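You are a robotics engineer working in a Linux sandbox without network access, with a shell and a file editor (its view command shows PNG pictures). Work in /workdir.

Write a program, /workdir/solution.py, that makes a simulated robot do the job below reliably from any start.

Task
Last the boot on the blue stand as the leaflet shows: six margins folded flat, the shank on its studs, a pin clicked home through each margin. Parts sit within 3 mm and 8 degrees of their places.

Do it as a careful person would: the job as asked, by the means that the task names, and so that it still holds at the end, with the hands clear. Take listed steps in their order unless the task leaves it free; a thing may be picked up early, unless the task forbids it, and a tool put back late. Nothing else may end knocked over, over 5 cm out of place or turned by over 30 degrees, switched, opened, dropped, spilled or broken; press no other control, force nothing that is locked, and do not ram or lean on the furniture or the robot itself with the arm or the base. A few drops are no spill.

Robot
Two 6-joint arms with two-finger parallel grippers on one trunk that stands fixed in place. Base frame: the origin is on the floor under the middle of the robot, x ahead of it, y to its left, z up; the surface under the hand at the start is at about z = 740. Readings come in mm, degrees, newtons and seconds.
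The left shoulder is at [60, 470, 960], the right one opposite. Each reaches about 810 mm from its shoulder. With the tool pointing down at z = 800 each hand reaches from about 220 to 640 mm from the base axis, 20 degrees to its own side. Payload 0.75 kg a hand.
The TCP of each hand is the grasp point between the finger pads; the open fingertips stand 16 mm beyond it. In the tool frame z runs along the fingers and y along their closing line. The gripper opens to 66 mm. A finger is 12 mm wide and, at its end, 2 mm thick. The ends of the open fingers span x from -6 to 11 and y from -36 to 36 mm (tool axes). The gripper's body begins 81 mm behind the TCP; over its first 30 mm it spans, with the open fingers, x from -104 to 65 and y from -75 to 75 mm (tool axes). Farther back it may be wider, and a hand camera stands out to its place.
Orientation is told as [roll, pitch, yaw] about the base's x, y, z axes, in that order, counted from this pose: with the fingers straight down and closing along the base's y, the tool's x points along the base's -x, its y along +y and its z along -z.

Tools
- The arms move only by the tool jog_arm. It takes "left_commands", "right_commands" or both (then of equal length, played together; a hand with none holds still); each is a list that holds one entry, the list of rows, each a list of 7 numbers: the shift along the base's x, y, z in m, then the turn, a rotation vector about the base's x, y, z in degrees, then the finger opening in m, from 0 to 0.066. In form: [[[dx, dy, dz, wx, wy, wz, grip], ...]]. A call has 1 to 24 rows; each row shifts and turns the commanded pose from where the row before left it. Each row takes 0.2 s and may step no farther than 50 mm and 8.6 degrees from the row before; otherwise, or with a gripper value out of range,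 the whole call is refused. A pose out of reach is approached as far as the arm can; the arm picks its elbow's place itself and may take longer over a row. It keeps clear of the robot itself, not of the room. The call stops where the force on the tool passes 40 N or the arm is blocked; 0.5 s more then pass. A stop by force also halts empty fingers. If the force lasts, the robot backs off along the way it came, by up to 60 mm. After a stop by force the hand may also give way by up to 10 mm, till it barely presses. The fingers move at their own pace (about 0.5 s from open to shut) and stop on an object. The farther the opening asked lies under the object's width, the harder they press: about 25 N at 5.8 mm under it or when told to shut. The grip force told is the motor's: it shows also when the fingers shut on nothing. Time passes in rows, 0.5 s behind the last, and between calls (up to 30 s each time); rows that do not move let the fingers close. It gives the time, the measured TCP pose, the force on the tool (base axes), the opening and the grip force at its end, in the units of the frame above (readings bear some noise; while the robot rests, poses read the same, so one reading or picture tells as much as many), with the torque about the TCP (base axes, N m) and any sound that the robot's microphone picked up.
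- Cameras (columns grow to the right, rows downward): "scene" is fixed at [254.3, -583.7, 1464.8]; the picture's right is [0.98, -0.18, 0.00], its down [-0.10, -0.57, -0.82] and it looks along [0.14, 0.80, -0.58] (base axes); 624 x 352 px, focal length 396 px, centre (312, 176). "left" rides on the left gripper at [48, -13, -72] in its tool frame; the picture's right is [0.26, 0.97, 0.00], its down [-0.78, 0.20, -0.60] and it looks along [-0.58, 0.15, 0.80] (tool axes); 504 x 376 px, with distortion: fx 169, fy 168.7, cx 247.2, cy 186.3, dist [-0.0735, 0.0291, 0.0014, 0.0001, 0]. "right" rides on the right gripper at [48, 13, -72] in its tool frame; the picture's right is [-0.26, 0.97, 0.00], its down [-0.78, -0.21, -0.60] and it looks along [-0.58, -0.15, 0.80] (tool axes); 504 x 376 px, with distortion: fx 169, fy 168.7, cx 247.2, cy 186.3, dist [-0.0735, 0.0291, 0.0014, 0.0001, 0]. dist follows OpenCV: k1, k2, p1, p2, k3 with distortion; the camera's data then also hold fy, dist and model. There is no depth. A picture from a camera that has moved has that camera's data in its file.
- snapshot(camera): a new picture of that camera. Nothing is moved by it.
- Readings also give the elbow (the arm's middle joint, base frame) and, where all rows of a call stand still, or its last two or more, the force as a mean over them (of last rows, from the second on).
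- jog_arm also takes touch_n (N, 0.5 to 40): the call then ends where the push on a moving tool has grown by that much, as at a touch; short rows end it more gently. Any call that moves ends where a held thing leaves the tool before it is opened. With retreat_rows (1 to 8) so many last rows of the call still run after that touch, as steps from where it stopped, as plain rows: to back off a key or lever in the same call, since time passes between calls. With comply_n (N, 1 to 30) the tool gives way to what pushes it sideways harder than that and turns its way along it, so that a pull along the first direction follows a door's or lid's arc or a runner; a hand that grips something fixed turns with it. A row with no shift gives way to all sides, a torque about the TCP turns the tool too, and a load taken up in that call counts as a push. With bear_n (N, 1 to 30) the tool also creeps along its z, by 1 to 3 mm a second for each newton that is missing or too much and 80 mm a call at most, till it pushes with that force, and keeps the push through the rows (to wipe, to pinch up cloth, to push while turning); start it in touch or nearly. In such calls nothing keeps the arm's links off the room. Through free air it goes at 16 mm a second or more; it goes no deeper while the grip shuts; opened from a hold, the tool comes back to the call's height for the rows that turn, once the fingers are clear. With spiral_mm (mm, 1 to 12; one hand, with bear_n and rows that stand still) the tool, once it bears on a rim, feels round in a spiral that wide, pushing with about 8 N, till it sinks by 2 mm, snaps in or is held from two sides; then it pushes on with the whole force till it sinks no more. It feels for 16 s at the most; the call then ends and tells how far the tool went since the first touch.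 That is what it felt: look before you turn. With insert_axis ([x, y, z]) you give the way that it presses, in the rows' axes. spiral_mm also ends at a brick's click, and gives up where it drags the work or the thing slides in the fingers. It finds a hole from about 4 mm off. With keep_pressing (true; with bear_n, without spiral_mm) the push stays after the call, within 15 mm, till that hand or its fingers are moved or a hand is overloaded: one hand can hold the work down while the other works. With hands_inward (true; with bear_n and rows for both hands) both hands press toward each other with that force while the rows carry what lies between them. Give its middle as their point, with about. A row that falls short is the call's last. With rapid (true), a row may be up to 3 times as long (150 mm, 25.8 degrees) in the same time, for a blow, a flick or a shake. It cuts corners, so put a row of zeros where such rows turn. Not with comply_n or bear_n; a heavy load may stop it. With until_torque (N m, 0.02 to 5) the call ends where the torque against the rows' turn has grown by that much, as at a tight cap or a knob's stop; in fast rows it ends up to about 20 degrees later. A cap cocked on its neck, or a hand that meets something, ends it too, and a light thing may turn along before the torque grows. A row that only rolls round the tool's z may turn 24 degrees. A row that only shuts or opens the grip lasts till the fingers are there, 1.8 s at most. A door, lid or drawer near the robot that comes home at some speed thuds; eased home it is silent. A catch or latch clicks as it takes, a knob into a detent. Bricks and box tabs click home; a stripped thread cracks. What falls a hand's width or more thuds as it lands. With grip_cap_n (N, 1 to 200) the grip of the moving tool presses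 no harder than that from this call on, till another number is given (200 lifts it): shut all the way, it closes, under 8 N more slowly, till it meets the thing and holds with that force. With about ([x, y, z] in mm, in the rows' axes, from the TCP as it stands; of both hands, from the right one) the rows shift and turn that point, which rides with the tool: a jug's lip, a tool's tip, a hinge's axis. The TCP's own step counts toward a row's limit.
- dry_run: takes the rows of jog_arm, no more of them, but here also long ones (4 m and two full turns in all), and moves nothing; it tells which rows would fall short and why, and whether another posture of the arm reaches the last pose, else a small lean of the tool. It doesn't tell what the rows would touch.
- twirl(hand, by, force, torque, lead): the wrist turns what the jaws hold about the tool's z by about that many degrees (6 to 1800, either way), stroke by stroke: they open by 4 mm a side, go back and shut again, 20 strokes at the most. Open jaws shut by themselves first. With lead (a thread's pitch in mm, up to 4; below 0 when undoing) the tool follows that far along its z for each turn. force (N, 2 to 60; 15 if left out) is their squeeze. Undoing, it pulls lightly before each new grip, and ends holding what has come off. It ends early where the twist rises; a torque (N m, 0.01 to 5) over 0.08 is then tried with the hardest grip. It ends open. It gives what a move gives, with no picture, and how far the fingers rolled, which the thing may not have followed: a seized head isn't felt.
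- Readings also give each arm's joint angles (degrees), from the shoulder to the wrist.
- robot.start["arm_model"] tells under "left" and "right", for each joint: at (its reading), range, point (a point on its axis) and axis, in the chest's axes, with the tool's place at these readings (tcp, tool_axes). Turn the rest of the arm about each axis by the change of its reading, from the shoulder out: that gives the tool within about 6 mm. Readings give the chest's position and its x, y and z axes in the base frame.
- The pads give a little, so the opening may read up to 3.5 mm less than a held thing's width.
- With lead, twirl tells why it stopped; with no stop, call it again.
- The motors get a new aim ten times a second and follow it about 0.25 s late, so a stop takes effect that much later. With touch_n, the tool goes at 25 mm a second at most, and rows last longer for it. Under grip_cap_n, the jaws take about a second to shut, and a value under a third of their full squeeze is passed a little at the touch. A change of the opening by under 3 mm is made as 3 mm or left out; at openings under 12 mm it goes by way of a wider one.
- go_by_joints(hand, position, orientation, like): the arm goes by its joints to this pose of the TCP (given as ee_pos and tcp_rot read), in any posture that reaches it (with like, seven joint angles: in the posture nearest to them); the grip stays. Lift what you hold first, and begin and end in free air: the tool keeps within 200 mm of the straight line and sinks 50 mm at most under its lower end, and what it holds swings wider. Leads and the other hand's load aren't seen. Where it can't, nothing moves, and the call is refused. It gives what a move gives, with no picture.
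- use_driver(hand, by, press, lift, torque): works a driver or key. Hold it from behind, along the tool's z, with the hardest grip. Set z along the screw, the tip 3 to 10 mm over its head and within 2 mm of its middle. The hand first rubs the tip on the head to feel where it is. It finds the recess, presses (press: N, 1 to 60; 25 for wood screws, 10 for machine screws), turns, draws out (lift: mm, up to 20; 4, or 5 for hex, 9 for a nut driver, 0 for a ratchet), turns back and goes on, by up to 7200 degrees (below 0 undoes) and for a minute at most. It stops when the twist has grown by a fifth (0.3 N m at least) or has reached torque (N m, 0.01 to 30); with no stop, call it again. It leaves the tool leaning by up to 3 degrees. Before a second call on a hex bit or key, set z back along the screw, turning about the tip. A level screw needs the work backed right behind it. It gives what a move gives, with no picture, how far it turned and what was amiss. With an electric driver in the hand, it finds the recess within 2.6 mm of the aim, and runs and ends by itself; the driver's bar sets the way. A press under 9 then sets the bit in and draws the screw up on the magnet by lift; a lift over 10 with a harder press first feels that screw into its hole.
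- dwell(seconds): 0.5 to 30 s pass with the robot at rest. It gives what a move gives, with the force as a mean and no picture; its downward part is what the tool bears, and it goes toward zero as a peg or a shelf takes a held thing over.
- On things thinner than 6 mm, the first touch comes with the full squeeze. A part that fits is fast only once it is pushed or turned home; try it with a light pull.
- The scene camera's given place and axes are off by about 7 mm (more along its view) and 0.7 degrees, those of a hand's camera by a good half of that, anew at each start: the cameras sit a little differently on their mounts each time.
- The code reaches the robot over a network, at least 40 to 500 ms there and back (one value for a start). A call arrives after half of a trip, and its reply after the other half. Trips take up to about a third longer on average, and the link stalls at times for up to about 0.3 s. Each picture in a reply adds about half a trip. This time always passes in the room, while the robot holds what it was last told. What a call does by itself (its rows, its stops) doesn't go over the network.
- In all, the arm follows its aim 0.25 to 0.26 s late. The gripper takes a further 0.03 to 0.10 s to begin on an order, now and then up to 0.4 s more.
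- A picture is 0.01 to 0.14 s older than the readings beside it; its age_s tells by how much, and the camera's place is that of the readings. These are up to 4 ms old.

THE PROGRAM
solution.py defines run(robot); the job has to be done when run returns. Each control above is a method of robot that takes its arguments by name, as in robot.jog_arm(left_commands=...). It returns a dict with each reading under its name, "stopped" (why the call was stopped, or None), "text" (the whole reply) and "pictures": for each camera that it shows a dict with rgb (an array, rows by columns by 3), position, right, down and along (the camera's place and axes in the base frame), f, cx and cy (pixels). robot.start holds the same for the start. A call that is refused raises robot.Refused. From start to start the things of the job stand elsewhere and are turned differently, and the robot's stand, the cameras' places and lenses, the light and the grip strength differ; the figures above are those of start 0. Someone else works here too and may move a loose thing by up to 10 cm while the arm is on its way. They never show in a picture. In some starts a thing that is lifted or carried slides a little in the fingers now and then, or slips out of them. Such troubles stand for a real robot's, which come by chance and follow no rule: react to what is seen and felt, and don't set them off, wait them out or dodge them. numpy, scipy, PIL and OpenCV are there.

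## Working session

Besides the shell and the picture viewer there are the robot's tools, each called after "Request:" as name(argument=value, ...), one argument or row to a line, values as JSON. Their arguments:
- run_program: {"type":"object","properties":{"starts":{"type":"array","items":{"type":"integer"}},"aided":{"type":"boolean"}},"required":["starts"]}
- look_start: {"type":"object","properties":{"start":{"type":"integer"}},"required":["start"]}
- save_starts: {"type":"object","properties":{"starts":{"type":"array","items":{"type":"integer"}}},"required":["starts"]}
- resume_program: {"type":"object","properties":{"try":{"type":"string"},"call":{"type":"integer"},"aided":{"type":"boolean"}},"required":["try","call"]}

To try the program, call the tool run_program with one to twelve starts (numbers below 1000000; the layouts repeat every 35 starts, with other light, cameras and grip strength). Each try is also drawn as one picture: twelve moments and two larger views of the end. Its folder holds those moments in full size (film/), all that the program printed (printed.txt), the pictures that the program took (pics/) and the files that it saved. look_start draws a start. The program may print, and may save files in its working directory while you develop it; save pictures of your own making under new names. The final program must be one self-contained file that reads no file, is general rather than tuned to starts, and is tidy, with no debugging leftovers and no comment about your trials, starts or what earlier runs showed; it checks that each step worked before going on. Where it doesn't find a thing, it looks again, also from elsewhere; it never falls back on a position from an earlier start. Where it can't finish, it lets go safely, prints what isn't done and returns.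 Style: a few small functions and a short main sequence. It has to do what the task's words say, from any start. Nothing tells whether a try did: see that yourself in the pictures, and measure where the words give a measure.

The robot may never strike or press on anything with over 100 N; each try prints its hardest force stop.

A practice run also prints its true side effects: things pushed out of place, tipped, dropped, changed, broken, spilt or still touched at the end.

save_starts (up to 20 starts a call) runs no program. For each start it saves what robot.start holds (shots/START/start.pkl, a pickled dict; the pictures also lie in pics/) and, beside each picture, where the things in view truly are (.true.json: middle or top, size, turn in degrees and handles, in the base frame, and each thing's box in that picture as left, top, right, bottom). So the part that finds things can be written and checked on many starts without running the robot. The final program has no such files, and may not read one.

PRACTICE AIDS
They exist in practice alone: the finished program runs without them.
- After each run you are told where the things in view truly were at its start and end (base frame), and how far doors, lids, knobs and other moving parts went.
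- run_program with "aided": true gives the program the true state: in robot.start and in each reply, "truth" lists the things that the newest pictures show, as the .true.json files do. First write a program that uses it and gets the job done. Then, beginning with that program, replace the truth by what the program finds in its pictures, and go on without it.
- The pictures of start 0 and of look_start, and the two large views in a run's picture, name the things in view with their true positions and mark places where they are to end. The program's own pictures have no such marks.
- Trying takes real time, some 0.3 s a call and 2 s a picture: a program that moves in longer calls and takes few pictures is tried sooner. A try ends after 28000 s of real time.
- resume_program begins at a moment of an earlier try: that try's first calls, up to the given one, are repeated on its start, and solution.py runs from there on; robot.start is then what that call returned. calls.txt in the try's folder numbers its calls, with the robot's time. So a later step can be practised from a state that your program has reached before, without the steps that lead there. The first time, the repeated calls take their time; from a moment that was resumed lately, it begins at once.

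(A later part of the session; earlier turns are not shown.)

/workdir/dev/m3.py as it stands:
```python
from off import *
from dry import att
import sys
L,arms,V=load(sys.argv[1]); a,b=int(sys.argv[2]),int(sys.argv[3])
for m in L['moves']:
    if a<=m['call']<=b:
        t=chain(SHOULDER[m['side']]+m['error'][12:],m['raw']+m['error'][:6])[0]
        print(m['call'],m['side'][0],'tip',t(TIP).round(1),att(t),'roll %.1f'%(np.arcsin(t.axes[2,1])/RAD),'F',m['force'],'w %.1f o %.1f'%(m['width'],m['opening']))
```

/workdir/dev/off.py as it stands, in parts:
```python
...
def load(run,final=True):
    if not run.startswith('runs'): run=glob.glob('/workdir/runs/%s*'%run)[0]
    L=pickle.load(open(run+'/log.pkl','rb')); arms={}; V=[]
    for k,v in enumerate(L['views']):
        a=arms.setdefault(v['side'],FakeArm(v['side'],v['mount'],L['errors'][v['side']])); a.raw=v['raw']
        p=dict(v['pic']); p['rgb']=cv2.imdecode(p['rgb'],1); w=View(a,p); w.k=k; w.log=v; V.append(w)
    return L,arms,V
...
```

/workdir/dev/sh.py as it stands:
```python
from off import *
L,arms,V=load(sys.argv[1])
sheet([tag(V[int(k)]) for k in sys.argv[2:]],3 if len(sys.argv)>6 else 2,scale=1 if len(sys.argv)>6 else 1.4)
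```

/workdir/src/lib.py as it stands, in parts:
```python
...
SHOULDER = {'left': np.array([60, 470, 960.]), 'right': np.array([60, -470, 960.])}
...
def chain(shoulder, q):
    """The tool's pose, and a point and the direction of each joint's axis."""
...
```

Request:
run_program(
  starts=[87,62,49,36],
  aided=true,
)

```text
start 87: the program ran to its end; ended at 2162 s after 1011 calls; force stops 1, the hardest at 40 N; side effects: none; picture: runs/021_start87/film.png
truly, at the start (base frame, mm): steel shank middle [543.0, -20.0, 762.0], turned -90.0 degrees; red lasting pin middle [356.0, 180.0, 746.0], turned -88.0 degrees; red lasting pin middle [583.0, 60.0, 746.0], turned -174.0 degrees; red lasting pin middle [496.0, -178.0, 746.0], turned -78.0 degrees; red lasting pin middle [509.0, -60.0, 752.0], turned 171.0 degrees; red lasting pin middle [492.0, 10.0, 764.0], turned 173.0 degrees; red lasting pin middle [467.0, -123.0, 746.0], turned 179.0 degrees; near ball margin middle [474.0, 171.0, 926.0], turned to 77.9 degrees (shut 0.0, open 80.0); near waist margin middle [480.0, 224.0, 926.0], turned to 75.9 degrees (shut 0.0, open 80.0); near heel margin middle [484.0, 277.0, 926.0], turned to 77.1 degrees (shut 0.0, open 80.0); far ball margin middle [550.0, 171.0, 926.0], turned to 76.6 degrees (shut 0.0, open 80.0); far waist margin middle [546.0, 224.0, 926.0], turned to 74.1 degrees (shut 0.0, open 80.0); far heel margin middle [542.0, 277.0, 926.0], turned to 74.5 degrees (shut 0.0, open 80.0); pin block middle [498.0, -20.0, 750.0], turned -90.0 degrees; orange heel lift middle [510.0, -270.0, 744.0], turned -88.0 degrees; brown heel lift middle [419.0, -360.0, 744.0], turned -100.0 degrees
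truly, at the end (base frame, mm): steel shank middle [513.0, 244.0, 919.0], turned 90.0 degrees; red lasting pin middle [540.0, 171.0, 923.0], turned 101.0 degrees; red lasting pin middle [577.0, 122.0, 746.0], turned -83.0 degrees; red lasting pin middle [533.0, 277.0, 923.0], turned 99.0 degrees; red lasting pin middle [484.0, 171.0, 923.0], turned -11.0 degrees; red lasting pin middle [489.0, 224.0, 923.0], turned -167.0 degrees; red lasting pin middle [537.0, 224.0, 923.0], turned 121.0 degrees; near heel margin middle [491.0, 277.0, 917.0], turned to -0.0 degrees (shut 0.0, open 80.0); far heel margin middle [535.0, 277.0, 917.0], turned to -0.0 degrees (shut 0.0, open 80.0); near waist margin middle [487.0, 223.0, 917.0], turned to -0.0 degrees (shut 0.0, open 80.0); press bar middle [388.0, -545.0, 746.0], turned -90.0 degrees; orange flannel middle [454.0, 609.0, 759.0], its own corners [[369.0, 605.0, 741.0], [462.0, 541.0, 742.0], [558.0, 608.0, 742.0], [392.0, 697.0, 745.0]], 30% lying open; far waist margin middle [539.0, 223.0, 917.0], turned to -0.0 degrees (shut 0.0, open 80.0); brown heel lift middle [419.0, -360.0, 744.0], turned -100.0 degrees; near ball margin middle [482.0, 171.0, 917.0], turned to -0.0 degrees (shut 0.0, open 80.0); far ball margin middle [543.0, 171.0, 917.0], turned to -0.0 degrees (shut 0.0, open 80.0)
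truly, parts that move: near ball margin turns from 0 (shut) to 80 (open) degrees: 77.9 at the start, -0 to 77.9 on the way, -0 at the end; near waist margin turns from 0 (shut) to 80 (open) degrees: 75.9 at the start, -0 to 75.9 on the way, -0 at the end; near heel margin turns from 0 (shut) to 80 (open) degrees: 77.1 at the start, -0 to 77.1 on the way, -0 at the end; far ball margin turns from 0 (shut) to 80 (open) degrees: 76.6 at the start, -0 to 76.6 on the way, -0 at the end; far waist margin turns from 0 (shut) to 80 (open) degrees: 74.1 at the start, -0 to 74.1 on the way, -0 at the end; far heel margin turns from 0 (shut) to 80 (open) degrees: 74.5 at the start, -0 to 74.5 on the way, -0 at the end
 is not plain to see
[994 2118s] survey v238 shank [542.  -19.1 762. ] y-87 e0 pins [[583.0, 126.0, 747.0]]
[994 2118s] cheapest cost 14.9 (the left camera gets no view)
[998 2131s] cheapest cost 24.0 (the left camera gets no view)
[1000 2134s] cheapest cost 33.7 (the left camera gets no view)
[1002 2138s] cheapest cost 34.0 (the left camera gets no view)
[1005 2146s]   TROUBLE in locate_pin a pin is not plain to see
set_pin, attempt 8: a pin is not plain to see
Stopped, as a pin is not plain to see. Not done: 1 pins.
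[1011 2162s] NOT DONE
[1011 2162s] END real 1421 s, cpu 54 s, 243 pictures

start 62: the program ran to its end; ended at 1507 s after 804 calls; force stops 0; side effects: none; picture: runs/021_start62/film.png
truly, at the start (base frame, mm): steel shank middle [479.0, -68.0, 762.0], turned -86.0 degrees; red lasting pin middle [359.0, 42.0, 746.0], turned -134.0 degrees; red lasting pin middle [580.0, -87.0, 746.0], turned 163.0 degrees; red lasting pin middle [495.0, -179.0, 746.0], turned 18.0 degrees; red lasting pin middle [443.0, -95.0, 752.0], turned 1.0 degrees; red lasting pin middle [383.0, 147.0, 746.0], turned -63.0 degrees; red lasting pin middle [318.0, 0.0, 746.0], turned 138.0 degrees; near ball margin middle [424.0, 121.0, 926.0], turned to 77.9 degrees (shut 0.0, open 80.0); near waist margin middle [430.0, 174.0, 926.0], turned to 75.9 degrees (shut 0.0, open 80.0); near heel margin middle [434.0, 227.0, 926.0], turned to 77.1 degrees (shut 0.0, open 80.0); far ball margin middle [500.0, 121.0, 926.0], turned to 76.6 degrees (shut 0.0, open 80.0); far waist margin middle [496.0, 174.0, 926.0], turned to 74.1 degrees (shut 0.0, open 80.0); far heel margin middle [492.0, 227.0, 926.0], turned to 74.5 degrees (shut 0.0, open 80.0); pin block middle [434.0, -72.0, 750.0], turned -86.0 degrees
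truly, at the end (base frame, mm): steel shank middle [464.0, 194.0, 919.0], turned -90.0 degrees; red lasting pin middle [487.0, 174.0, 923.0], turned 82.0 degrees; red lasting pin middle [443.0, 227.0, 923.0], turned 141.0 degrees; red lasting pin middle [439.0, 174.0, 923.0], turned 106.0 degrees; red lasting pin middle [434.0, 121.0, 923.0], turned -36.0 degrees; red lasting pin middle [483.0, 227.0, 923.0], turned 91.0 degrees; red lasting pin middle [490.0, 121.0, 923.0], turned -146.0 degrees; near heel margin middle [441.0, 227.0, 917.0], turned to -0.0 degrees (shut 0.0, open 80.0); far heel margin middle [485.0, 227.0, 917.0], turned to -0.0 degrees (shut 0.0, open 80.0); near waist margin middle [437.0, 173.0, 917.0], turned to -0.0 degrees (shut 0.0, open 80.0); brown heel lift middle [369.0, -410.0, 744.0], turned -100.0 degrees; press bar middle [338.0, -595.0, 746.0], turned -90.0 degrees; far waist margin middle [489.0, 173.0, 917.0], turned to -0.0 degrees (shut 0.0, open 80.0); near ball margin middle [432.0, 121.0, 917.0], turned to -0.0 degrees (shut 0.0, open 80.0); orange heel lift middle [460.0, -320.0, 744.0], turned -88.0 degrees; far ball margin middle [493.0, 121.0, 917.0], turned to -0.0 degrees (shut 0.0, open 80.0)
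truly, parts that move: near ball margin turns from 0 (shut) to 80 (open) degrees: 77.9 at the start, -0 to 77.9 on the way, -0 at the end; near waist margin turns from 0 (shut) to 80 (open) degrees: 75.9 at the start, -0 to 75.9 on the way, -0 at the end; near heel margin turns from 0 (shut) to 80 (open) degrees: 77.1 at the start, -0 to 77.1 on the way, -0 at the end; far ball margin turns from 0 (shut) to 80 (open) degrees: 76.6 at the start, -0 to 76.6 on the way, -0 at the end; far waist margin turns from 0 (shut) to 80 (open) degrees: 74.1 at the start, -0 to 74.1 on the way, -0 at the end; far heel margin turns from 0 (shut) to 80 (open) degrees: 74.5 at the start, -0 to 74.5 on the way, -0 at the end
  0. ] 
[774 1454s]   touch left [740.8, 740.8]
[777 1458s] take left h100 t-35 w10.2 held [ 2.8  0.  12.8] a35 TRUE [349.0, 74.0, 746.0] y9.0 t90
[781 1471s] spot_pin v121 by [0. 0. 0.] at [439.6 229.3 953.6] TRUE [443.0, 226.0, 954.0] y140.0 t1
[789 1481s] TEXT ['heard: snap']
[790 1482s] pin_sinks True h-89 t53 from [0.5 1.1] to [0.6 0.9] 6:6.2 9:3.9 12:3.2 15:2.3 18:-1.5 18:-2.0
[799 1497s] final [[24.1, -0.7, 12.1], [20.8, 52.5, 11.9], [-23.8, -0.4, 12.6], [-19.8, 52.5, 13.2], [26.8, -52.7, 12.6], [-28.8, -54.4, 11.1]]
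[804 1507s] DONE
[804 1507s] END real 1037 s, cpu 46 s, 125 pictures

start 49: the program ran to its end; ended at 1009 s after 564 calls; force stops 0; side effects: none; picture: runs/021_start49/film.png
truly, at the start (base frame, mm): steel shank middle [455.0, -20.0, 762.0], turned -89.0 degrees; red lasting pin middle [377.0, 66.0, 750.0], turned -67.0 degrees; red lasting pin middle [255.0, -23.0, 746.0], turned -87.0 degrees; red lasting pin middle [293.0, 144.0, 746.0], turned 48.0 degrees; red lasting pin middle [311.0, -116.0, 746.0], turned -155.0 degrees; near ball margin middle [374.0, 171.0, 926.0], turned to 77.9 degrees (shut 0.0, open 80.0); near waist margin middle [380.0, 224.0, 926.0], turned to 75.9 degrees (shut 0.0, open 80.0); near heel margin middle [384.0, 277.0, 926.0], turned to 77.1 degrees (shut 0.0, open 80.0); far ball margin middle [450.0, 171.0, 926.0], turned to 76.6 degrees (shut 0.0, open 80.0); far waist margin middle [446.0, 224.0, 926.0], turned to 74.1 degrees (shut 0.0, open 80.0); far heel margin middle [442.0, 277.0, 926.0], turned to 74.5 degrees (shut 0.0, open 80.0); pin block middle [410.0, -21.0, 750.0], turned -89.0 degrees; orange heel lift middle [410.0, -270.0, 744.0], turned -88.0 degrees; black top piece middle [498.0, -270.0, 744.0], turned -98.0 degrees
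truly, at the end (base frame, mm): steel shank middle [414.0, 244.0, 919.0], turned 90.0 degrees; red lasting pin middle [389.0, 224.0, 923.0], turned 96.0 degrees; red lasting pin middle [384.0, 171.0, 923.0], turned 99.0 degrees; red lasting pin middle [440.0, 172.0, 923.0], turned 98.0 degrees; red lasting pin middle [393.0, 276.0, 923.0], turned 90.0 degrees; red lasting pin middle [437.0, 225.0, 923.0], turned 81.0 degrees; red lasting pin middle [433.0, 277.0, 923.0], turned 99.0 degrees; near heel margin middle [391.0, 277.0, 917.0], turned to -0.0 degrees (shut 0.0, open 80.0); far heel margin middle [435.0, 277.0, 917.0], turned to -0.0 degrees (shut 0.0, open 80.0); near waist margin middle [387.0, 223.0, 917.0], turned to -0.0 degrees (shut 0.0, open 80.0); far waist margin middle [439.0, 223.0, 917.0], turned to -0.0 degrees (shut 0.0, open 80.0); near ball margin middle [382.0, 171.0, 917.0], turned to -0.0 degrees (shut 0.0, open 80.0); orange flannel middle [354.0, 610.0, 759.0], its own corners [[268.0, 605.0, 741.0], [362.0, 541.0, 742.0], [458.0, 608.0, 742.0], [291.0, 697.0, 745.0]], 30% lying open; press bar middle [288.0, -545.0, 746.0], turned -90.0 degrees; far ball margin middle [443.0, 171.0, 917.0], turned to -0.0 degrees (shut 0.0, open 80.0); brown heel lift middle [319.0, -360.0, 744.0], turned -100.0 degrees
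truly, parts that move: near ball margin turns from 0 (shut) to 80 (open) degrees: 77.9 at the start, -0 to 77.9 on the way, -0 at the end; near waist margin turns from 0 (shut) to 80 (open) degrees: 75.9 at the start, -0 to 75.9 on the way, -0 at the end; near heel margin turns from 0 (shut) to 80 (open) degrees: 77.1 at the start, -0 to 77.1 on the way, -0 at the end; far ball margin turns from 0 (shut) to 80 (open) degrees: 76.6 at the start, -0 to 76.6 on the way, -0 at the end; far waist margin turns from 0 (shut) to 80 (open) degrees: 74.1 at the start, -0 to 74.1 on the way, -0 at the end; far heel margin turns from 0 (shut) to 80 (open) degrees: 74.5 at the start, -0 to 74.5 on the way, -0 at the end
ch left [742.3, 741.9]
[533 959s] take left h-100 t-35 w10.4 held [ 5.5  0.  13.8] a34 TRUE [300.0, 136.0, 746.0] y170.0 t90
[536 966s] spot_pin v71 by [ 0.3 -0.   0. ] at [385.9 280.1 954.9] TRUE [395.0, 276.0, 956.0] y92.0 t1
[549 982s] TEXT ['heard: snap']
[550 983s] pin_sinks True h-90 t56 from [ 0.2 -0.7] to [ 0.2 -0.2] 6:7.1 9:4.8 12:4.1 15:3.2 18:2.9 21:2.4 24:0.9 27:-1.3 21:-1.3
[559 999s] final [[-23.8, -0.5, 12.8], [24.2, 0.1, 12.1], [20.4, 52.3, 12.2], [-20.7, 52.1, 14.3], [-29.1, -54.4, 12.3], [27.4, -52.4, 12.9]]
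[564 1009s] DONE
[564 1009s] END real 699 s, cpu 30 s, 75 pictures

start 36: the program ran to its end; ended at 2334 s after 1187 calls; force stops 0; side effects: none; picture: runs/021_start36/film.png
truly, at the start (base frame, mm): steel shank middle [400.0, 52.0, 762.0], turned -68.0 degrees; red lasting pin middle [528.0, -72.0, 746.0], turned 35.0 degrees; red lasting pin middle [402.0, -85.0, 746.0], turned 10.0 degrees; red lasting pin middle [443.0, 55.0, 746.0], turned 11.0 degrees; red lasting pin middle [325.0, 104.0, 746.0], turned 66.0 degrees; red lasting pin middle [529.0, 36.0, 746.0], turned -57.0 degrees; near ball margin middle [424.0, 221.0, 926.0], turned to 77.9 degrees (shut 0.0, open 80.0); near waist margin middle [430.0, 274.0, 926.0], turned to 75.9 degrees (shut 0.0, open 80.0); near heel margin middle [434.0, 327.0, 926.0], turned to 77.1 degrees (shut 0.0, open 80.0); far ball margin middle [500.0, 221.0, 926.0], turned to 76.6 degrees (shut 0.0, open 80.0); far waist margin middle [496.0, 274.0, 926.0], turned to 74.1 degrees (shut 0.0, open 80.0); far heel margin middle [492.0, 327.0, 926.0], turned to 74.5 degrees (shut 0.0, open 80.0); pin block middle [359.0, 35.0, 750.0], turned -68.0 degrees; orange heel lift middle [460.0, -220.0, 744.0], turned -88.0 degrees; brown heel lift middle [369.0, -310.0, 744.0], turned -100.0 degrees; black top piece middle [548.0, -220.0, 744.0], turned -98.0 degrees
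truly, at the end (base frame, mm): steel shank middle [464.0, 293.0, 919.0], turned 90.0 degrees; red lasting pin middle [483.0, 327.0, 923.0], turned 79.0 degrees; red lasting pin middle [487.0, 274.0, 923.0], turned 77.0 degrees; red lasting pin middle [443.0, 327.0, 923.0], turned 149.0 degrees; red lasting pin middle [439.0, 274.0, 923.0], turned 99.0 degrees; red lasting pin middle [490.0, 221.0, 923.0], turned 74.0 degrees; red lasting pin middle [434.0, 221.0, 923.0], turned 145.0 degrees; near heel margin middle [441.0, 327.0, 917.0], turned to -0.0 degrees (shut 0.0, open 80.0); far heel margin middle [485.0, 327.0, 917.0], turned to -0.0 degrees (shut 0.0, open 80.0); near waist margin middle [437.0, 273.0, 917.0], turned to -0.0 degrees (shut 0.0, open 80.0); press bar middle [338.0, -495.0, 746.0], turned -90.0 degrees; far waist margin middle [489.0, 273.0, 917.0], turned to -0.0 degrees (shut 0.0, open 80.0); near ball margin middle [432.0, 221.0, 917.0], turned to -0.0 degrees (shut 0.0, open 80.0); far ball margin middle [493.0, 221.0, 917.0], turned to -0.0 degrees (shut 0.0, open 80.0); brown heel lift middle [369.0, -310.0, 744.0], turned -100.0 degrees; orange heel lift middle [370.0, -680.0, 744.0], turned -83.0 degrees
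truly, parts that move: near ball margin turns from 0 (shut) to 80 (open) degrees: 77.9 at the start, -0 to 77.9 on the way, -0 at the end; near waist margin turns from 0 (shut) to 80 (open) degrees: 75.9 at the start, -0 to 75.9 on the way, -0 at the end; near heel margin turns from 0 (shut) to 80 (open) degrees: 77.1 at the start, -0 to 77.1 on the way, -0 at the end; far ball margin turns from 0 (shut) to 80 (open) degrees: 76.6 at the start, -0 to 76.6 on the way, -0 at the end; far waist margin turns from 0 (shut) to 80 (open) degrees: 74.1 at the start, -0 to 74.1 on the way, -0 at the end; far heel margin turns from 0 (shut) to 80 (open) degrees: 74.5 at the start, -0 to 74.5 on the way, -0 at the end
uch left [739.7, 739.7]
[1159 2279s] take left h-100 t-35 w10.4 held [ 1.9 -0.  11.3] a35 TRUE [313.0, 148.0, 746.0] y170.0 t90
[1162 2287s] spot_pin v164 by [-0.  -0.5  0. ] at [439.2 323.8 954.3] TRUE [443.0, 325.0, 954.0] y149.0 t1
[1171 2301s] TEXT ['heard: snap']
[1172 2303s] pin_sinks True h-90 t55 from [0.2 0. ] to [0.2 0.5] 6:7.6 9:5.1 12:4.2 15:3.4 18:3.1 21:-0.5 21:-0.6
[1181 2321s] final [[20.4, 52.1, 12.5], [23.9, -0.2, 12.2], [-20.3, 52.8, 13.2], [-23.8, -0.7, 12.2], [27.0, -53.6, 12.2], [-29.1, -53.9, 11.7]]
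[1187 2334s] DONE
[1187 2334s] END real 1573 s, cpu 55 s, 168 pictures
```

```bash
cd /workdir; for r in 021_start87 021_start62 021_start49 021_start36; do echo == $r; grep '^\[' runs/$r/printed.txt | grep 'TROUBLE\|NOT\|cost\|_sinks False\|TEXT\|take\|press_on\|miss' | grep -v 'heard: snap' | cut -c1-150; done
```

```text
== 021_start87
[134 282s] cheapest cost 17.0 (no hand gets a grip on the shank)
[149 307s] take right h76 t40 w12.0 held [ 3.7  0.  15. ] a-41 TRUE [543.0, -20.0, 762.0] y-90.0 t0
[177 366s] take NOT HELD left h78 t20
[183 387s] cheapest cost 17.2 (no hand gets a grip on the shank)
[191 401s] take left h79 t20 w11.9 held [ 3.2 -0.  15.8] a-20 TRUE [398.0, 99.0, 742.0] y-102.0 t0
[222 455s] press_on 10:0.9
[249 510s] take left h92 t-35 w10.6 held [ 3.8  0.  12.3] a35 TRUE [356.0, 180.0, 746.0] y-88.0 t90
[288 580s] take right h-2 t15 w10.6 held [ 1.5  0.  11.7] a-15 TRUE [467.0, -123.0, 746.0] y179.0 t90
[316 638s] take left h79 t-35 w10.6 held [ 3.   0.  12.1] a35 TRUE [366.0, -18.0, 746.0] y-10.0 t90
[352 711s] take left h-17 t45 w10.9 held [ 3.  -0.  11.9] a46 TRUE [491.0, 9.0, 764.0] y173.0 t0
[353 717s] TEXT ['heard: thud, thud', 'stopped in row 24 (left hand): the held thing left the tool; the commanded pose is now the measured one']
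[354 721s]   TROUBLE in set_pin the pin has slipped
[413 845s] take right h102 t15 w10.6 held [ 2.4 -0.  11.8] a-15 TRUE [496.0, -178.0, 746.0] y-78.0 t90
[442 903s] take left h80 t-35 w10.6 held [ 5.4 -0.  13.6] a35 TRUE [365.0, -18.0, 746.0] y-10.0 t90
[460 936s] cheapest cost 14.9 (the left camera gets no view)
[464 950s] cheapest cost 23.6 (the left camera gets no view)
[466 952s] cheapest cost 33.0 (the left camera gets no view)
[468 956s]   TROUBLE in locate_pin a pin is not plain to see
[490 1005s] cheapest cost 13.6 (the left camera gets no view)
[507 1044s] cheapest cost 14.7 (the right camera gets no view)
[508 1046s] TEXT ['stopped in row 4 (right hand): the force on the tool passed its limit at 40 N (the readings are from after the stop); the commanded
[512 1060s] cheapest cost 23.1 (no hand gets a grip on the pin)
[528 1081s] TEXT ['right hand out of reach, approached as far as the arm can: row 1 (row 1: joint 2 at its end (1 is at the shoulder); short by 11.0 m
[530 1084s] take right h66 t55 w10.6 held [-2.  -0.  13.9] a-143 TRUE [604.0, 19.0, 756.0] y42.0 t180
[560 1151s] take NOT HELD left h81 t-35
[580 1196s] take NOT HELD left h81 t-35
[603 1250s] take left h106 t-35 w10.6 held [ 2.8  0.  11.9] a35 TRUE [364.0, 89.0, 746.0] y170.0 t90
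[621 1284s] cheapest cost 14.9 (the left camera gets no view)
[625 1297s] cheapest cost 23.7 (the left camera gets no view)
[627 1300s] cheapest cost 33.6 (the left camera gets no view)
[629 1303s]   TROUBLE in locate_pin a pin is not plain to see
[682 1420s] take left h-118 t-35 w10.8 held [ 3.6  0.  12.5] a35 TRUE [335.0, 358.0, 746.0] y126.0 t90
[700 1450s] cheapest cost 14.9 (the left camera gets no view)
[704 1463s] cheapest cost 23.6 (the left camera gets no view)
[706 1466s] cheapest cost 33.5 (the left camera gets no view)
[708 1469s]   TROUBLE in locate_pin a pin is not plain to see
[741 1542s] cheapest cost 14.9 (the left camera gets no view)
[745 1556s] cheapest cost 24.0 (the left camera gets no view)
[747 1559s] cheapest cost 33.5 (the left camera gets no view)
[749 1562s]   TROUBLE in locate_pin a pin is not plain to see
[771 1610s] cheapest cost 14.1 (the left camera gets no view)
[783 1635s] cheapest cost 14.9 (the left camera gets no view)
[787 1648s] cheapest cost 24.0 (the left camera gets no view)
[789 1651s] cheapest cost 33.6 (the left camera gets no view)
[791 1655s] cheapest cost 33.9 (the left camera gets no view)
[794 1663s]   TROUBLE in locate_pin a pin is not plain to see
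[827 1735s] cheapest cost 14.9 (the left camera gets no view)
[831 1749s] cheapest cost 24.1 (the left camera gets no view)
[833 1752s] cheapest cost 33.6 (the left camera gets no view)
[835 1755s]   TROUBLE in locate_pin a pin is not plain to see
[869 1832s] cheapest cost 14.9 (the left camera gets no view)
[873 1846s] cheapest cost 24.3 (the left camera gets no view)
[875 1848s] cheapest cost 33.7 (the left camera gets no view)
[877 1852s]   TROUBLE in locate_pin a pin is not plain to see
[889 1880s] cheapest cost 12.1 (the left camera gets no view)
[899 1902s] cheapest cost 15.7 (the left camera gets no view)
[911 1927s] cheapest cost 14.9 (the left camera gets no view)
[915 1940s] cheapest cost 24.2 (the left camera gets no view)
[917 1943s] cheapest cost 33.7 (the left camera gets no view)
[919 1946s]   TROUBLE in locate_pin a pin is not plain to see
[952 2021s] cheapest cost 14.9 (the left camera gets no view)
[956 2035s] cheapest cost 24.1 (the left camera gets no view)
[958 2038s] cheapest cost 33.6 (the left camera gets no view)
[960 2041s]   TROUBLE in locate_pin a pin is not plain to see
[994 2118s] cheapest cost 14.9 (the left camera gets no view)
[998 2131s] cheapest cost 24.0 (the left camera gets no view)
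[1000 2134s] cheapest cost 33.7 (the left camera gets no view)
[1002 2138s] cheapest cost 34.0 (the left camera gets no view)
[1005 2146s]   TROUBLE in locate_pin a pin is not plain to see
[1011 2162s] NOT DONE
== 021_start62
[140 259s] take right h95 t25 w11.8 held [ 3.2 -0.  14.5] a-25 TRUE [479.0, -68.0, 762.0] y-86.0 t0
[168 310s] take left h-81 t20 w11.5 held [ 4.  -0.  15.8] a160 TRUE [316.0, 48.0, 749.0] y-81.0 t9
[197 349s] press_on 10:5.7
[203 360s]   TROUBLE in set_shank the shank is not on its studs
[258 468s] take left h-89 t10 w10.6 held [ 4.7 -0.  16.1] a170 TRUE [470.0, 202.0, 922.0] y-90.0 t28
[278 495s] press_on 10:0.8
[304 550s] take right h47 t15 w10.6 held [ 1.9  0.  11.7] a-15 TRUE [324.0, 1.0, 746.0] y-44.0 t90
[317 576s]   TROUBLE in locate_pin a pin is not plain to see
[339 617s] cheapest cost 17.4 (the left camera gets no view)
[357 658s] cheapest cost 18.0 (no hand gets a grip on the pin)
[366 670s] take right h-15 t15 w30.4 held [ 5.2  0.  11. ] a165 TRUE [342.0, -83.0, 746.0] y-6.0 t90
[400 737s] take right h178 t15 w10.6 held [ 2.3 -0.  11.6] a165 TRUE [313.0, -95.0, 746.0] y-93.0 t90
[431 804s] take left h80 t-35 w10.6 held [ 4.1  0.  13.9] a35 TRUE [313.0, -103.0, 746.0] y-11.0 t90
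[469 876s] take left h-134 t-5 w10.6 held [ 4.5 -0.  10.8] a-175 TRUE [359.0, 42.0, 746.0] y-134.0 t90
[496 920s] take left h80 t-35 w10.6 held [ 3.5  0.  12.9] a35 TRUE [312.0, 38.0, 746.0] y170.0 t90
[515 961s] cheapest cost 12.8 (no hand gets a grip on the pin)
[528 983s] take left h118 t-35 w10.6 held [ 2.9  0.  12.6] a35 TRUE [383.0, 147.0, 746.0] y-63.0 t90
[557 1040s] cheapest cost 18.0 (no hand gets a grip on the pin)
[566 1054s] take right h12 t15 w30.4 held [ 4.6 -0.  11.1] a166 TRUE [444.0, -95.0, 752.0] y1.0 t90
[595 1116s] take right h-20 t15 w10.6 held [ 2.5  0.  11.2] a165 TRUE [313.0, -96.0, 746.0] y-111.0 t90
[626 1176s] take left h80 t-35 w10.6 held [ 4.3  0.  13.1] a35 TRUE [313.0, -102.0, 746.0] y169.0 t90
[671 1255s] take right h18 t15 w10.6 held [ 2.5 -0.  11.5] a165 TRUE [495.0, -179.0, 746.0] y18.0 t90
[703 1318s] take left h79 t-35 w10.2 held [ 3.7 -0.  13.3] a35 TRUE [316.0, -105.0, 746.0] y-11.0 t90
[746 1392s] take right h7 t45 w10.6 held [ 3.9  0.  12.4] a-45 TRUE [580.0, -87.0, 746.0] y163.0 t90
[777 1458s] take left h100 t-35 w10.2 held [ 2.8  0.  12.8] a35 TRUE [349.0, 74.0, 746.0] y9.0 t90
== 021_start49
[151 269s] take left h-73 t25 w12.0 held [ 4.2  0.  14.8] a155 TRUE [455.0, -20.0, 762.0] y-89.0 t0
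[182 315s] press_on 10:0.4
[206 366s] take left h68 t-35 w10.6 held [ 2.6  0.  12.8] a35 TRUE [255.0, -23.0, 746.0] y-87.0 t90
[245 434s] take left h-107 t-35 w10.6 held [ 5.  -0.  13.6] a35 TRUE [293.0, 144.0, 746.0] y48.0 t90
[282 497s] take right h-154 t15 w10.4 held [ 4.7 -0.  10.9] a165 TRUE [311.0, -116.0, 746.0] y-155.0 t90
[315 567s] take left h79 t-35 w10.6 held [ 3.8  0.  13.1] a35 TRUE [299.0, -119.0, 746.0] y-11.0 t90
[364 651s] take right h103 t45 w10.4 held [ 4.5  0.  14. ] a151 TRUE [377.0, 66.0, 750.0] y-67.0 t106
[390 702s] take left h-100 t-35 w10.4 held [ 5.5 -0.  14. ] a34 TRUE [301.0, 101.0, 746.0] y169.0 t90
[419 753s] cheapest cost 14.1 (no hand gets a grip on the pin)
[434 772s] take right h71 t45 w10.8 held [ 4.8  0.  12.6] a-46 TRUE [485.0, 66.0, 746.0] y-85.0 t90
[465 833s] take left h99 t-35 w10.4 held [ 2.2  0.  12.2] a35 TRUE [302.0, 114.0, 746.0] y9.0 t90
[491 880s] cheapest cost 17.6 (no hand gets a grip on the pin)
[504 903s] take left h-109 t25 w10.6 held [ 4.2 -0.  11.5] a155 TRUE [531.0, 88.0, 746.0] y-133.0 t90
[533 959s] take left h-100 t-35 w10.4 held [ 5.5  0.  13.8] a34 TRUE [300.0, 136.0, 746.0] y170.0 t90
== 021_start36
[146 298s] take left h-68 t10 w11.9 held [-0.6  0.  11. ] a171 TRUE [400.0, 52.0, 762.0] y-68.0 t0
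[158 320s] shank_sinks False 5.2 at [0.3 0.3]
[164 327s] shank_sinks False 5.8 at [-1.8 -2.8]
[170 335s] shank_sinks False 5.0 at [ 0.3 -1.2]
[176 343s] shank_sinks False 5.3 at [1.3 1.8]
[188 357s] shank_sinks False 5.6 at [-0.6  3. ]
[194 365s] shank_sinks False 5.5 at [-1.6  0.4]
[200 372s] shank_sinks False 5.2 at [ 0.6 -2.8]
[211 386s] shank_sinks False 5.5 at [ 2.9 -1.3]
[223 400s] shank_sinks False 5.3 at [1.7 4.2]
[231 411s] shank_sinks False 5.0 at [ 0.3 -4.8]
[242 424s] shank_sinks False 4.8 at [-2.2  2.9]
[252 437s] shank_sinks False 4.9 at [-0.3  5. ]
[261 448s] shank_sinks False 4.8 at [-2.4 -1.1]
[270 459s] shank_sinks False 4.9 at [2.9 1. ]
[276 467s] shank_sinks False 5.0 at [ 3.4 -4. ]
[282 475s] shank_sinks False 4.9 at [-2.8 -4.6]
[293 489s] shank_sinks False 5.0 at [-0.6  0.7]
[304 502s] shank_sinks False 5.2 at [ 0.  -7.4]
[314 515s] shank_sinks False 4.8 at [ 0.3 -1.1]
[320 523s] shank_sinks False 4.8 at [1.  6.7]
[322 525s]   TROUBLE in set_shank the shank does not go in
[326 532s] cheapest cost 42.3 (there is no free spot on the table)
[382 658s] take left h59 t25 w11.7 held [ 3.5  0.  16.4] a-25 TRUE [349.0, 353.0, 742.0] y59.0 t0
[388 669s] shank_sinks False 6.2 at [0.6 0.3]
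[395 678s] shank_sinks False 6.0 at [-1.5 -1.5]
[404 690s] shank_sinks False 6.1 at [0.6 2.3]
[430 728s] press_on 10:1.4
[452 776s] take left h-22 t15 w10.5 held [ 2.7 -0.  11.6] a-15 TRUE [325.0, 104.0, 746.0] y66.0 t90
[479 823s] take left h-101 t-35 w10.5 held [ 5.7 -0.  13.8] a35 TRUE [312.0, 151.0, 746.0] y-10.0 t90
[518 904s] take right h10 t15 w10.5 held [ 4.6 -0.  11. ] a164 TRUE [402.0, -85.0, 746.0] y10.0 t90
[548 964s] take left h140 t-35 w10.5 held [ 4.1 -0.  13. ] a35 TRUE [381.0, -71.0, 746.0] y-130.0 t90
[582 1033s] take NOT HELD left h-78 t5
[601 1077s] take NOT HELD right h89 t45
[623 1127s] take NOT HELD left h-54 t5
[629 1145s] cheapest cost 12.1 (no hand gets a grip on the pin)
[645 1175s] take NOT HELD right h-104 t-35
[653 1202s] cheapest cost 12.7 (no hand gets a grip on the pin)
[667 1227s] take NOT HELD left h-105 t5
[667 1227s]   TROUBLE in set_pin the left hand gets no good grip on the pin
[725 1346s] take right h35 t25 w10.5 held [-0.9  0.  14.2] a156 TRUE [528.0, -72.0, 746.0] y35.0 t90
[754 1412s] take left h140 t-35 w10.5 held [ 2.8  0.  12.6] a35 TRUE [385.0, -74.0, 746.0] y-130.0 t90
[792 1483s] take left h-44 t25 w10.5 held [ 1.1 -0.  12.9] a156 TRUE [529.0, 36.0, 746.0] y-57.0 t90
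[823 1550s] take left h-119 t-35 w10.5 held [ 2.   0.  11.2] a35 TRUE [342.0, 150.0, 746.0] y151.0 t90
[840 1584s] cheapest cost 13.5 (the left camera gets no view)
[843 1594s] cheapest cost 25.8 (no hand gets a grip on the pin)
[856 1619s] TEXT ['right hand out of reach, approached as far as the arm can: row 1 (row 1: joint 2 at its end (1 is at the shoulder); short by 9.0 mm
[857 1620s] TEXT ['right hand out of reach, approached as far as the arm can: row 2 (row 2: joint 2 at its end (1 is at the shoulder); short by 8.0 mm
[858 1621s] TEXT ['right hand out of reach, approached as far as the arm can: row 1 (row 1: joint 2 at its end (1 is at the shoulder); short by 4.0 mm
[861 1626s] take right h60 t55 w10.5 held [ 1.1 -0.  16.2] a125 TRUE [560.0, 86.0, 746.0] y72.0 t90
[890 1695s] take left h127 t-35 w10.5 held [ 1.9  0.  12.6] a35 TRUE [382.0, -141.0, 746.0] y50.0 t90
[917 1750s] cheapest cost 16.0 (no hand gets a grip on the pin)
[930 1772s] take NOT HELD left h-79 t5
[935 1789s] cheapest cost 16.1 (no hand gets a grip on the pin)
[950 1817s] take NOT HELD right h88 t45
[958 1844s] cheapest cost 17.1 (no hand gets a grip on the pin)
[970 1870s] take NOT HELD right h77 t25
[978 1896s] cheapest cost 16.0 (no hand gets a grip on the pin)
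[990 1922s] take NOT HELD right h-83 t-35
[998 1948s] cheapest cost 16.0 (no hand gets a grip on the pin)
[1012 1972s] take NOT HELD left h-58 t5
[1012 1972s]   TROUBLE in set_pin the left hand gets no good grip on the pin
[1052 2069s] cheapest cost 18.9 (no hand gets a grip on the pin)
[1065 2087s] take NOT HELD left h11 t25
[1071 2108s] cheapest cost 19.2 (no hand gets a grip on the pin)
[1086 2136s] take NOT HELD left h-168 t-15
[1091 2148s] cheapest cost 19.5 (no hand gets a grip on the pin)
[1107 2179s] take right h31 t35 w20.7 held [ 5.2  0.  11.3] a-44 TRUE [448.0, 55.0, 746.0] y21.0 t90
[1135 2236s] take left h172 t15 w10.5 held [ 3.9  0.  11.5] a-15 TRUE [319.0, 141.0, 746.0] y83.0 t90
[1159 2279s] take left h-100 t-35 w10.4 held [ 1.9 -0.  11.3] a35 TRUE [313.0, 148.0, 746.0] y170.0 t90
```

```bash
cd /workdir && grep '^\[' runs/021_start36/printed.txt | cut -c1-200 | awk -F'[[ ]' '($2>=125 && $2<=160) || ($2>=375 && $2<=412)|| ($2>=565 && $2<=625)'; cd dev; python m3.py 021_start36 572 582
```

```text
[128 270s]   best_shank 2 2.37 [397.2  50.1 760. ] y-67 e0
[128 270s]   best_shank 2 2.78 [397.1  50.6 761. ] y-68 e0
[128 270s] locate_shank v30 [397.1  50.6 761. ] y-68 e0 TRUE [400.0, 52.0, 762.0] y-68.0 t0
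[130 278s]   best_shank 1 2.55 [397.1  50.6 761. ] y-68 e0
[130 278s] spot_shank v31 by [0. 0. 0.]
[146 298s] take left h-68 t10 w11.9 held [-0.6  0.  11. ] a171 TRUE [400.0, 52.0, 762.0] y-68.0 t0
[149 308s]   best_shank 1 2.62 [461.  289.6 946.9] y90 e1
[149 308s] spot_shank v32 by [-1.  -0.5 -0. ]
[158 320s]   touch left [923.2]
[158 320s] shank_sinks False 5.2 at [0.3 0.3]
[379 653s]   touch left [740.0]
[382 658s] take left h59 t25 w11.7 held [ 3.5  0.  16.4] a-25 TRUE [349.0, 353.0, 742.0] y59.0 t0
[384 663s]   best_shank 1 1.70 [460.7 285.4 942.9] y-90 e0
[384 663s] spot_shank v53 by [ 4.5 -0.  -0. ]
[388 669s]   touch left [924.2]
[388 669s] shank_sinks False 6.2 at [0.6 0.3]
[395 678s]   touch left [924.0]
[395 678s] shank_sinks False 6.0 at [-1.5 -1.5]
[404 690s]   touch left [924.1]
[404 690s] shank_sinks False 6.1 at [0.6 2.3]
[568 1010s] locate_pin v72 [439.1  59.5 745.7] y-78 e0 shaft [0.0, 0.0, 0.43, 0.33] TRUE [443.0, 55.0, 746.0] y11.0 t90
[571 1018s] spot_pin v73 by [ 0.2 -0.3  0. ] 
[580 1030s]   touch left [745.3]
[582 1033s] take NOT HELD left h-78 t5
[587 1050s] locate_pin v75 [439.   59.7 745.8] y-79 e0 shaft [0.01, 0.0, 0.4, 0.37] TRUE [443.0, 55.0, 746.0] y11.0 t90
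[592 1064s] spot_pin v76 by [-2.   0.2  0. ] 
[599 1074s]   touch right [746.5]
[601 1077s] take NOT HELD right h89 t45
[609 1104s] locate_pin v78 [439.3  59.6 745.4] y-79 e0 shaft [0.47, 0.31, 0.01, 0.0] TRUE [443.0, 55.0, 746.0] y11.0 t90
[612 1112s] spot_pin v79 by [ 0.7 -0.3  0. ] 
[621 1124s]   touch left [745.3]
[623 1127s] take NOT HELD left h-54 t5
572 l tip [439.5  59.2 751.8] h-78 t5 roll -0.0 F [ 3.7 -3.7  4.9] w 25.7 o 26.0
573 l tip [439.3  59.3 751.3] h-78 t5 roll -0.1 F [ 3.5 -2.4  5. ] w 25.7 o 26.0
574 l tip [439.4  59.3 750.8] h-78 t5 roll -0.1 F [ 2.1 -2.5  4.4] w 25.7 o 26.0
575 l tip [436.6  60.5 748.7] h-78 t4 roll -0.5 F [-9.7 11.4  4.1] w 25.7 o 26.0
576 l tip [440.2  55.8 754. ] h-78 t5 roll -0.0 F [-0.5 -0.2 -6. ] w 25.7 o 26.0
577 l tip [439.9  58.3 750.4] h-79 t5 roll 0.2 F [ 16.4 -18.   -6.7] w 25.7 o 26.0
578 l tip [438.8  59.8 749.6] h-79 t5 roll -0.0 F [ 16.8 -19.   -7.7] w 25.7 o 26.0
579 l tip [440.5  57.4 746. ] h-78 t5 roll 0.1 F [-10.6  13.1   5.7] w 25.7 o 26.0
580 l tip [441.1  57.  745.8] h-78 t5 roll 0.2 F [-1.3  3.2 11.6] w 25.7 o 26.0
581 l tip [439.8  58.1 746.3] h-78 t5 roll -0.1 F [-2.7  3.3 -1.6] w 25.7 o 26.0
582 l tip [439.5  57.8 776. ] h-78 t5 roll -0.3 F [-2.2  2.5 -6.9] w 25.7 o 26.0
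```

```bash
cd /workdir/dev; python sh.py 021_start36 31 32 53 71 72 73
```

```text
(no output)
```

View /workdir/v/a.png

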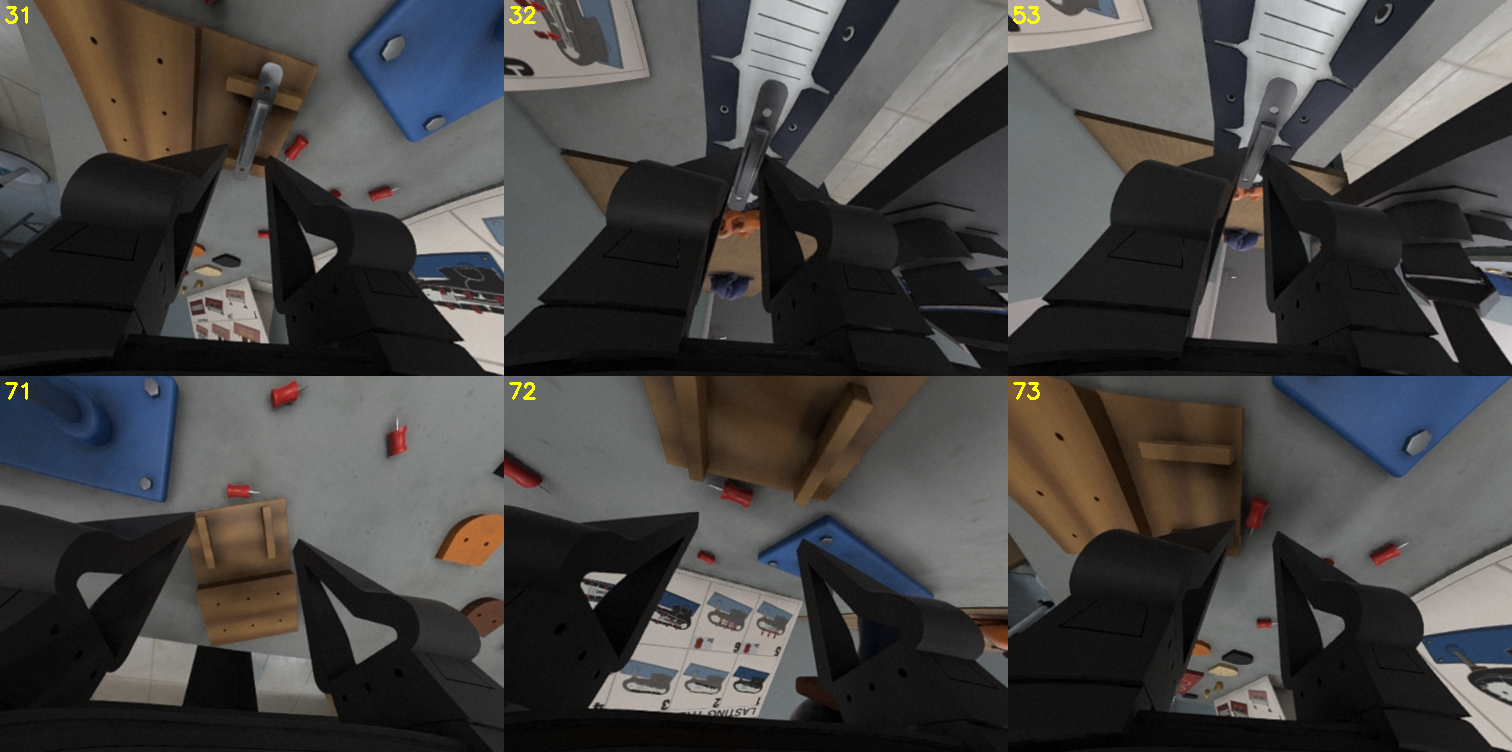

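```bash
cd /workdir/dev; python m3.py 021_start36 130 146; echo; grep '^\[' ../runs/021_start87/printed.txt | cut -c1-200 | awk -F'[[ ]' '($2>=160 && $2<=192) || ($2>=535 && $2<=603)'; python m3.py 021_start87 173 177;  python m3.py 021_start87 555 560; python m3.py 021_start87 506 509
```

```text
131 l tip [398.1  48.8 770.8] h-68 t10 roll -0.1 F [-7.6  7.9  5.1] w 25.8 o 26.0
132 l tip [396.4  51.2 767.1] h-68 t9 roll -0.5 F [ 0.7 -2.5  4.1] w 25.8 o 26.0
133 l tip [398.2  50.1 768.8] h-68 t10 roll -0.4 F [-11.6  14.1   3.3] w 25.8 o 26.0
134 l tip [397.7  49.4 768.6] h-68 t10 roll -0.6 F [-10.7  12.9   2.4] w 25.8 o 26.0
135 l tip [397.7  49.3 768.6] h-68 t10 roll -0.7 F [-4.9  5.3  4.1] w 25.8 o 26.0
136 l tip [398.2  49.9 768.4] h-68 t10 roll -0.5 F [-5.4  5.3  2.9] w 25.8 o 26.0
137 l tip [397.2  50.2 768.4] h-68 t9 roll -0.6 F [-8.2  9.6  3.7] w 25.8 o 26.0
138 l tip [397.3  51.8 757.8] h-68 t10 roll -0.1 F [ 3.  -3.9  4.9] w 25.8 o 26.0
139 l tip [398.   50.5 757.2] h-68 t10 roll 0.0 F [-7.4 12.   4. ] w 25.8 o 26.0
140 l tip [397.   50.9 758.3] h-68 t9 roll -0.2 F [-11.6  14.9   3.2] w 25.8 o 26.0
141 l tip [398.2  49.8 758.9] h-68 t10 roll -0.1 F [-4.5  6.2  3.7] w 25.8 o 26.0
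142 l tip [397.1  50.7 758.7] h-68 t9 roll -0.3 F [-11.6  13.9   3.2] w 25.8 o 26.0
143 l tip [398.5  48.9 758.9] h-68 t10 roll -0.1 F [ 1.2 -0.7  4.2] w 25.8 o 26.0
144 l tip [395.3  52.  755.7] h-68 t9 roll -0.5 F [ 3.5 -3.8  2.4] w 25.8 o 26.0
145 l tip [394.3  52.9 755.4] h-68 t9 roll -0.5 F [-6.8  7.1  4.5] w 11.9 o 0.0
146 l tip [395.   52.9 784.4] h-68 t9 roll -0.4 F [-1.4  2.2 -8.9] w 11.9 o 0.0

[164 346s]   best_shank 2 1.71 [395.   99.2 742. ] y-102 e0
[164 346s]   best_shank 2 2.00 [395.1  99.7 741. ] y-102 e0
[164 346s] locate_shank v33 [395.1  99.7 741. ] y-102 e0 TRUE [398.0, 99.0, 742.0] y-102.0 t0
[166 350s]   best_shank 1 1.23 [395.7 100.1 741. ] y-102 e0
[166 350s] spot_shank v34 by [-0.5  0.5  0. ]
[175 362s]   touch left [739.6]
[177 366s] take NOT HELD left h78 t20
[183 387s]   best_shank 2 1.84 [395.1  99.7 741. ] y-102 e0
[183 387s]   best_shank 2 2.01 [395.6  99.6 741. ] y-101 e0
[183 387s] locate_shank v36 [395.6  99.6 741. ] y-101 e0 TRUE [398.0, 99.0, 742.0] y-102.0 t0
[183 387s] cheapest cost 17.2 (no hand gets a grip on the shank)
[185 391s]   best_shank 1 1.21 [395.1  99.7 741. ] y-101 e0
[185 391s] spot_shank v37 by [-0.  -0.5  0. ]
[188 396s]   touch left [739.8]
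[191 401s] take left h79 t20 w11.9 held [ 3.2 -0.  15.8] a-20 TRUE [398.0, 99.0, 742.0] y-102.0 t0
[536 1101s]   touch right [748.4, 746.4, 746.3]
[539 1105s] lay_down right h-100 t-36 [361.4  93.5 746. ] y-100 e0
[546 1124s] locate_pin v97 [363.1  95.3 746.9] y-99 e0 shaft [0.02, 0.03, 0.28, 0.42] TRUE [364.0, 89.0, 746.0] y170.0 t90
[549 1136s] spot_pin v98 by [-1.3  0.3  0. ] 
[558 1148s]   touch left [746.8]
[560 1151s] take NOT HELD left h81 t-35
[566 1169s] locate_pin v100 [362.9  95.7 746.4] y-99 e0 shaft [0.0, 0.02, 0.26, 0.37] TRUE [364.0, 89.0, 746.0] y170.0 t90
[569 1181s] spot_pin v101 by [-0.5  0.2  0. ] 
[578 1193s]   touch left [747.7]
[580 1196s] take NOT HELD left h81 t-35
[586 1215s] locate_pin v103 [363.   95.8 746.9] y-99 e0 shaft [0.01, 0.0, 0.3, 0.45] TRUE [364.0, 89.0, 746.0] y170.0 t90
[590 1231s] spot_pin v104 by [-0.5  0.3  0. ] 
[600 1245s]   touch left [740.3, 740.2]
[603 1250s] take left h106 t-35 w10.6 held [ 2.8  0.  11.9] a35 TRUE [364.0, 89.0, 746.0] y170.0 t90
173 l tip [397.5 100.6 749.6] h78 t21 roll -0.2 F [-13.7  21.3   3.2] w 25.6 o 26.0
174 l tip [394.5 100.6 741.4] h78 t20 roll 0.2 F [-4.8  6.9  7.9] w 25.5 o 26.0
175 l tip [394.6 100.6 741.3] h79 t20 roll 0.2 F [-12.7  18.2  12.8] w 25.2 o 26.0
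176 l tip [395.2  99.  744. ] h79 t20 roll 0.3 F [-11.4  16.8   0.8] w 25.6 o 26.0
177 l tip [393.3  97.9 772.4] h79 t20 roll 0.9 F [-0.2  3.  -8.2] w 25.6 o 26.0
555 l tip [363.9  95.3 755.3] h81 t-35 roll 1.1 F [-12.    8.2   5.4] w 25.8 o 26.0
556 l tip [364.1  94.7 754.9] h81 t-35 roll 1.1 F [-9.9  8.9  7. ] w 25.8 o 26.0
557 l tip [363.5  93.3 749.9] h81 t-35 roll -0.5 F [ 3.9 -2.3  9. ] w 25.3 o 26.0
558 l tip [364.   93.1 749.6] h81 t-35 roll -0.7 F [-5.3  7.9 13.9] w 25.2 o 26.0
559 l tip [364.5  92.6 749.9] h81 t-35 roll -1.0 F [ 1.7 -0.6 -2.8] w 25.5 o 26.0
560 l tip [363.3  92.5 777.5] h81 t-35 roll -0.9 F [ 10.7  -8.4 -10.4] w 25.8 o 26.0
506 r tip [574.1  -4.  805.1] h-120 t-29 roll -0.2 F [-18.  -12.7   3.8] w 65.7 o 66.0
508 r tip [570.3  -3.1 802.1] h-112 t-29 roll 2.4 F [-16.  -13.7  -0.2] w 65.7 o 66.0
509 r tip [567.2   9.2 873.6] h9 t13 roll 47.9 F [26.3 17.1 -6. ] w 65.7 o 66.0
```

```bash
cd /workdir/dev; python sh.py 021_start87 96 97 98 104; python - <<'EOF'
from off import *
L,arms,V=load('021_start87')
for m in L['moves']:
    if m['call'] in (556,557,558,559,578,600,506,507,508,509): 
        t,pl,_=chain(SHOULDER[m['side']]+m['error'][12:],m['raw']+m['error'][:6]); print(m['call'],m['side'],m['raw'].round(1),'aim',m['aim'].round(1),'elbow',pl[2].round(),'wrist',pl[3].round(),m['torque'])
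print([ (t['name'],t['centre']) for t in L['views'][97]['truth'] if 'margin' not in t['name']])
EOF
```

```text
506 right [ 38.2  63.6  35.2  14.4  54.3 154.6] aim [ 38.1  61.9  38.3  15.4  51.3 153.9] elbow [ 291. -283. 1038.] wrist [522. -97. 993.] [-0.12 -0.05  0.07]
508 right [ 37.9  63.1  37.   17.   53.3 144.3] aim [  31.6   54.2   74.3  105.3   23.3 -118.5] elbow [ 292. -285. 1041.] wrist [ 523. -101.  989.] [ 0.22 -0.21 -0.11]
509 right [33.8 51.6 55.5 50.8 39.3  5.6] aim [  31.6   54.2   74.3  105.3   23.3 -118.5] elbow [ 286. -315. 1098.] wrist [ 522. -152. 1010.] [-0.19  0.21  0.29]
556 left [-38.1  36.4 105.6 -58.9  35.3 -70.5] aim [-38.3  36.5 105.2 -58.9  34.9 -70.4] elbow [ 240.  334. 1165.] wrist [386. 220. 929.] [-0.02  0.26 -0.22]
557 left [-38.5  36.9 106.1 -60.9  33.6 -67.3] aim [-38.5  37.5 106.4 -60.9  33.3 -67.6] elbow [ 240.  331. 1163.] wrist [382. 219. 924.] [-0.03  0.21 -0.24]
558 left [-38.6  36.9 106.2 -61.   33.4 -67.1] aim [-38.5  37.9 105.9 -60.8  33.2 -67. ] elbow [ 240.  331. 1163.] wrist [382. 219. 924.] [-0.05  0.15 -0.16]
559 left [-38.6  36.9 106.1 -61.1  33.2 -66.9] aim [-38.6  36.  106.1 -61.   33.4 -67.1] elbow [ 239.  331. 1163.] wrist [382. 219. 924.] [ 0.05 -0.17  0.12]
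578 left [-38.6  37.1 105.6 -61.9  33.2 -66.6] aim [-38.6  38.1 105.3 -60.9  32.9 -67.6] elbow [ 240.  330. 1162.] wrist [384. 218. 924.] [-0.01  0.17 -0.21]
600 left [-44.1  33.8 115.3 -89.5  15.7 -64.7] aim [-44.1  34.8 115.  -89.9  15.6 -64.2] elbow [ 217.  322. 1175.] wrist [329. 216. 918.] [ 0.24 -0.1   0.2 ]
[('steel shank', [513.0, 244.0, 919.0]), ('red lasting pin', [577.0, 122.0, 746.0]), ('red lasting pin', [533.0, 277.0, 923.0]), ('red lasting pin', [364.0, 89.0, 746.0]), ('red lasting pin', [472.0, 113.0, 781.0]), ('red lasting pin', [537.0, 224.0, 923.0]), ('pin block', [447.0, 100.0, 762.0]), ('press bar', [388.0, -545.0, 746.0]), ('brown heel lift', [419.0, -360.0, 744.0]), ('orange heel lift', [510.0, -270.0, 744.0])]
```

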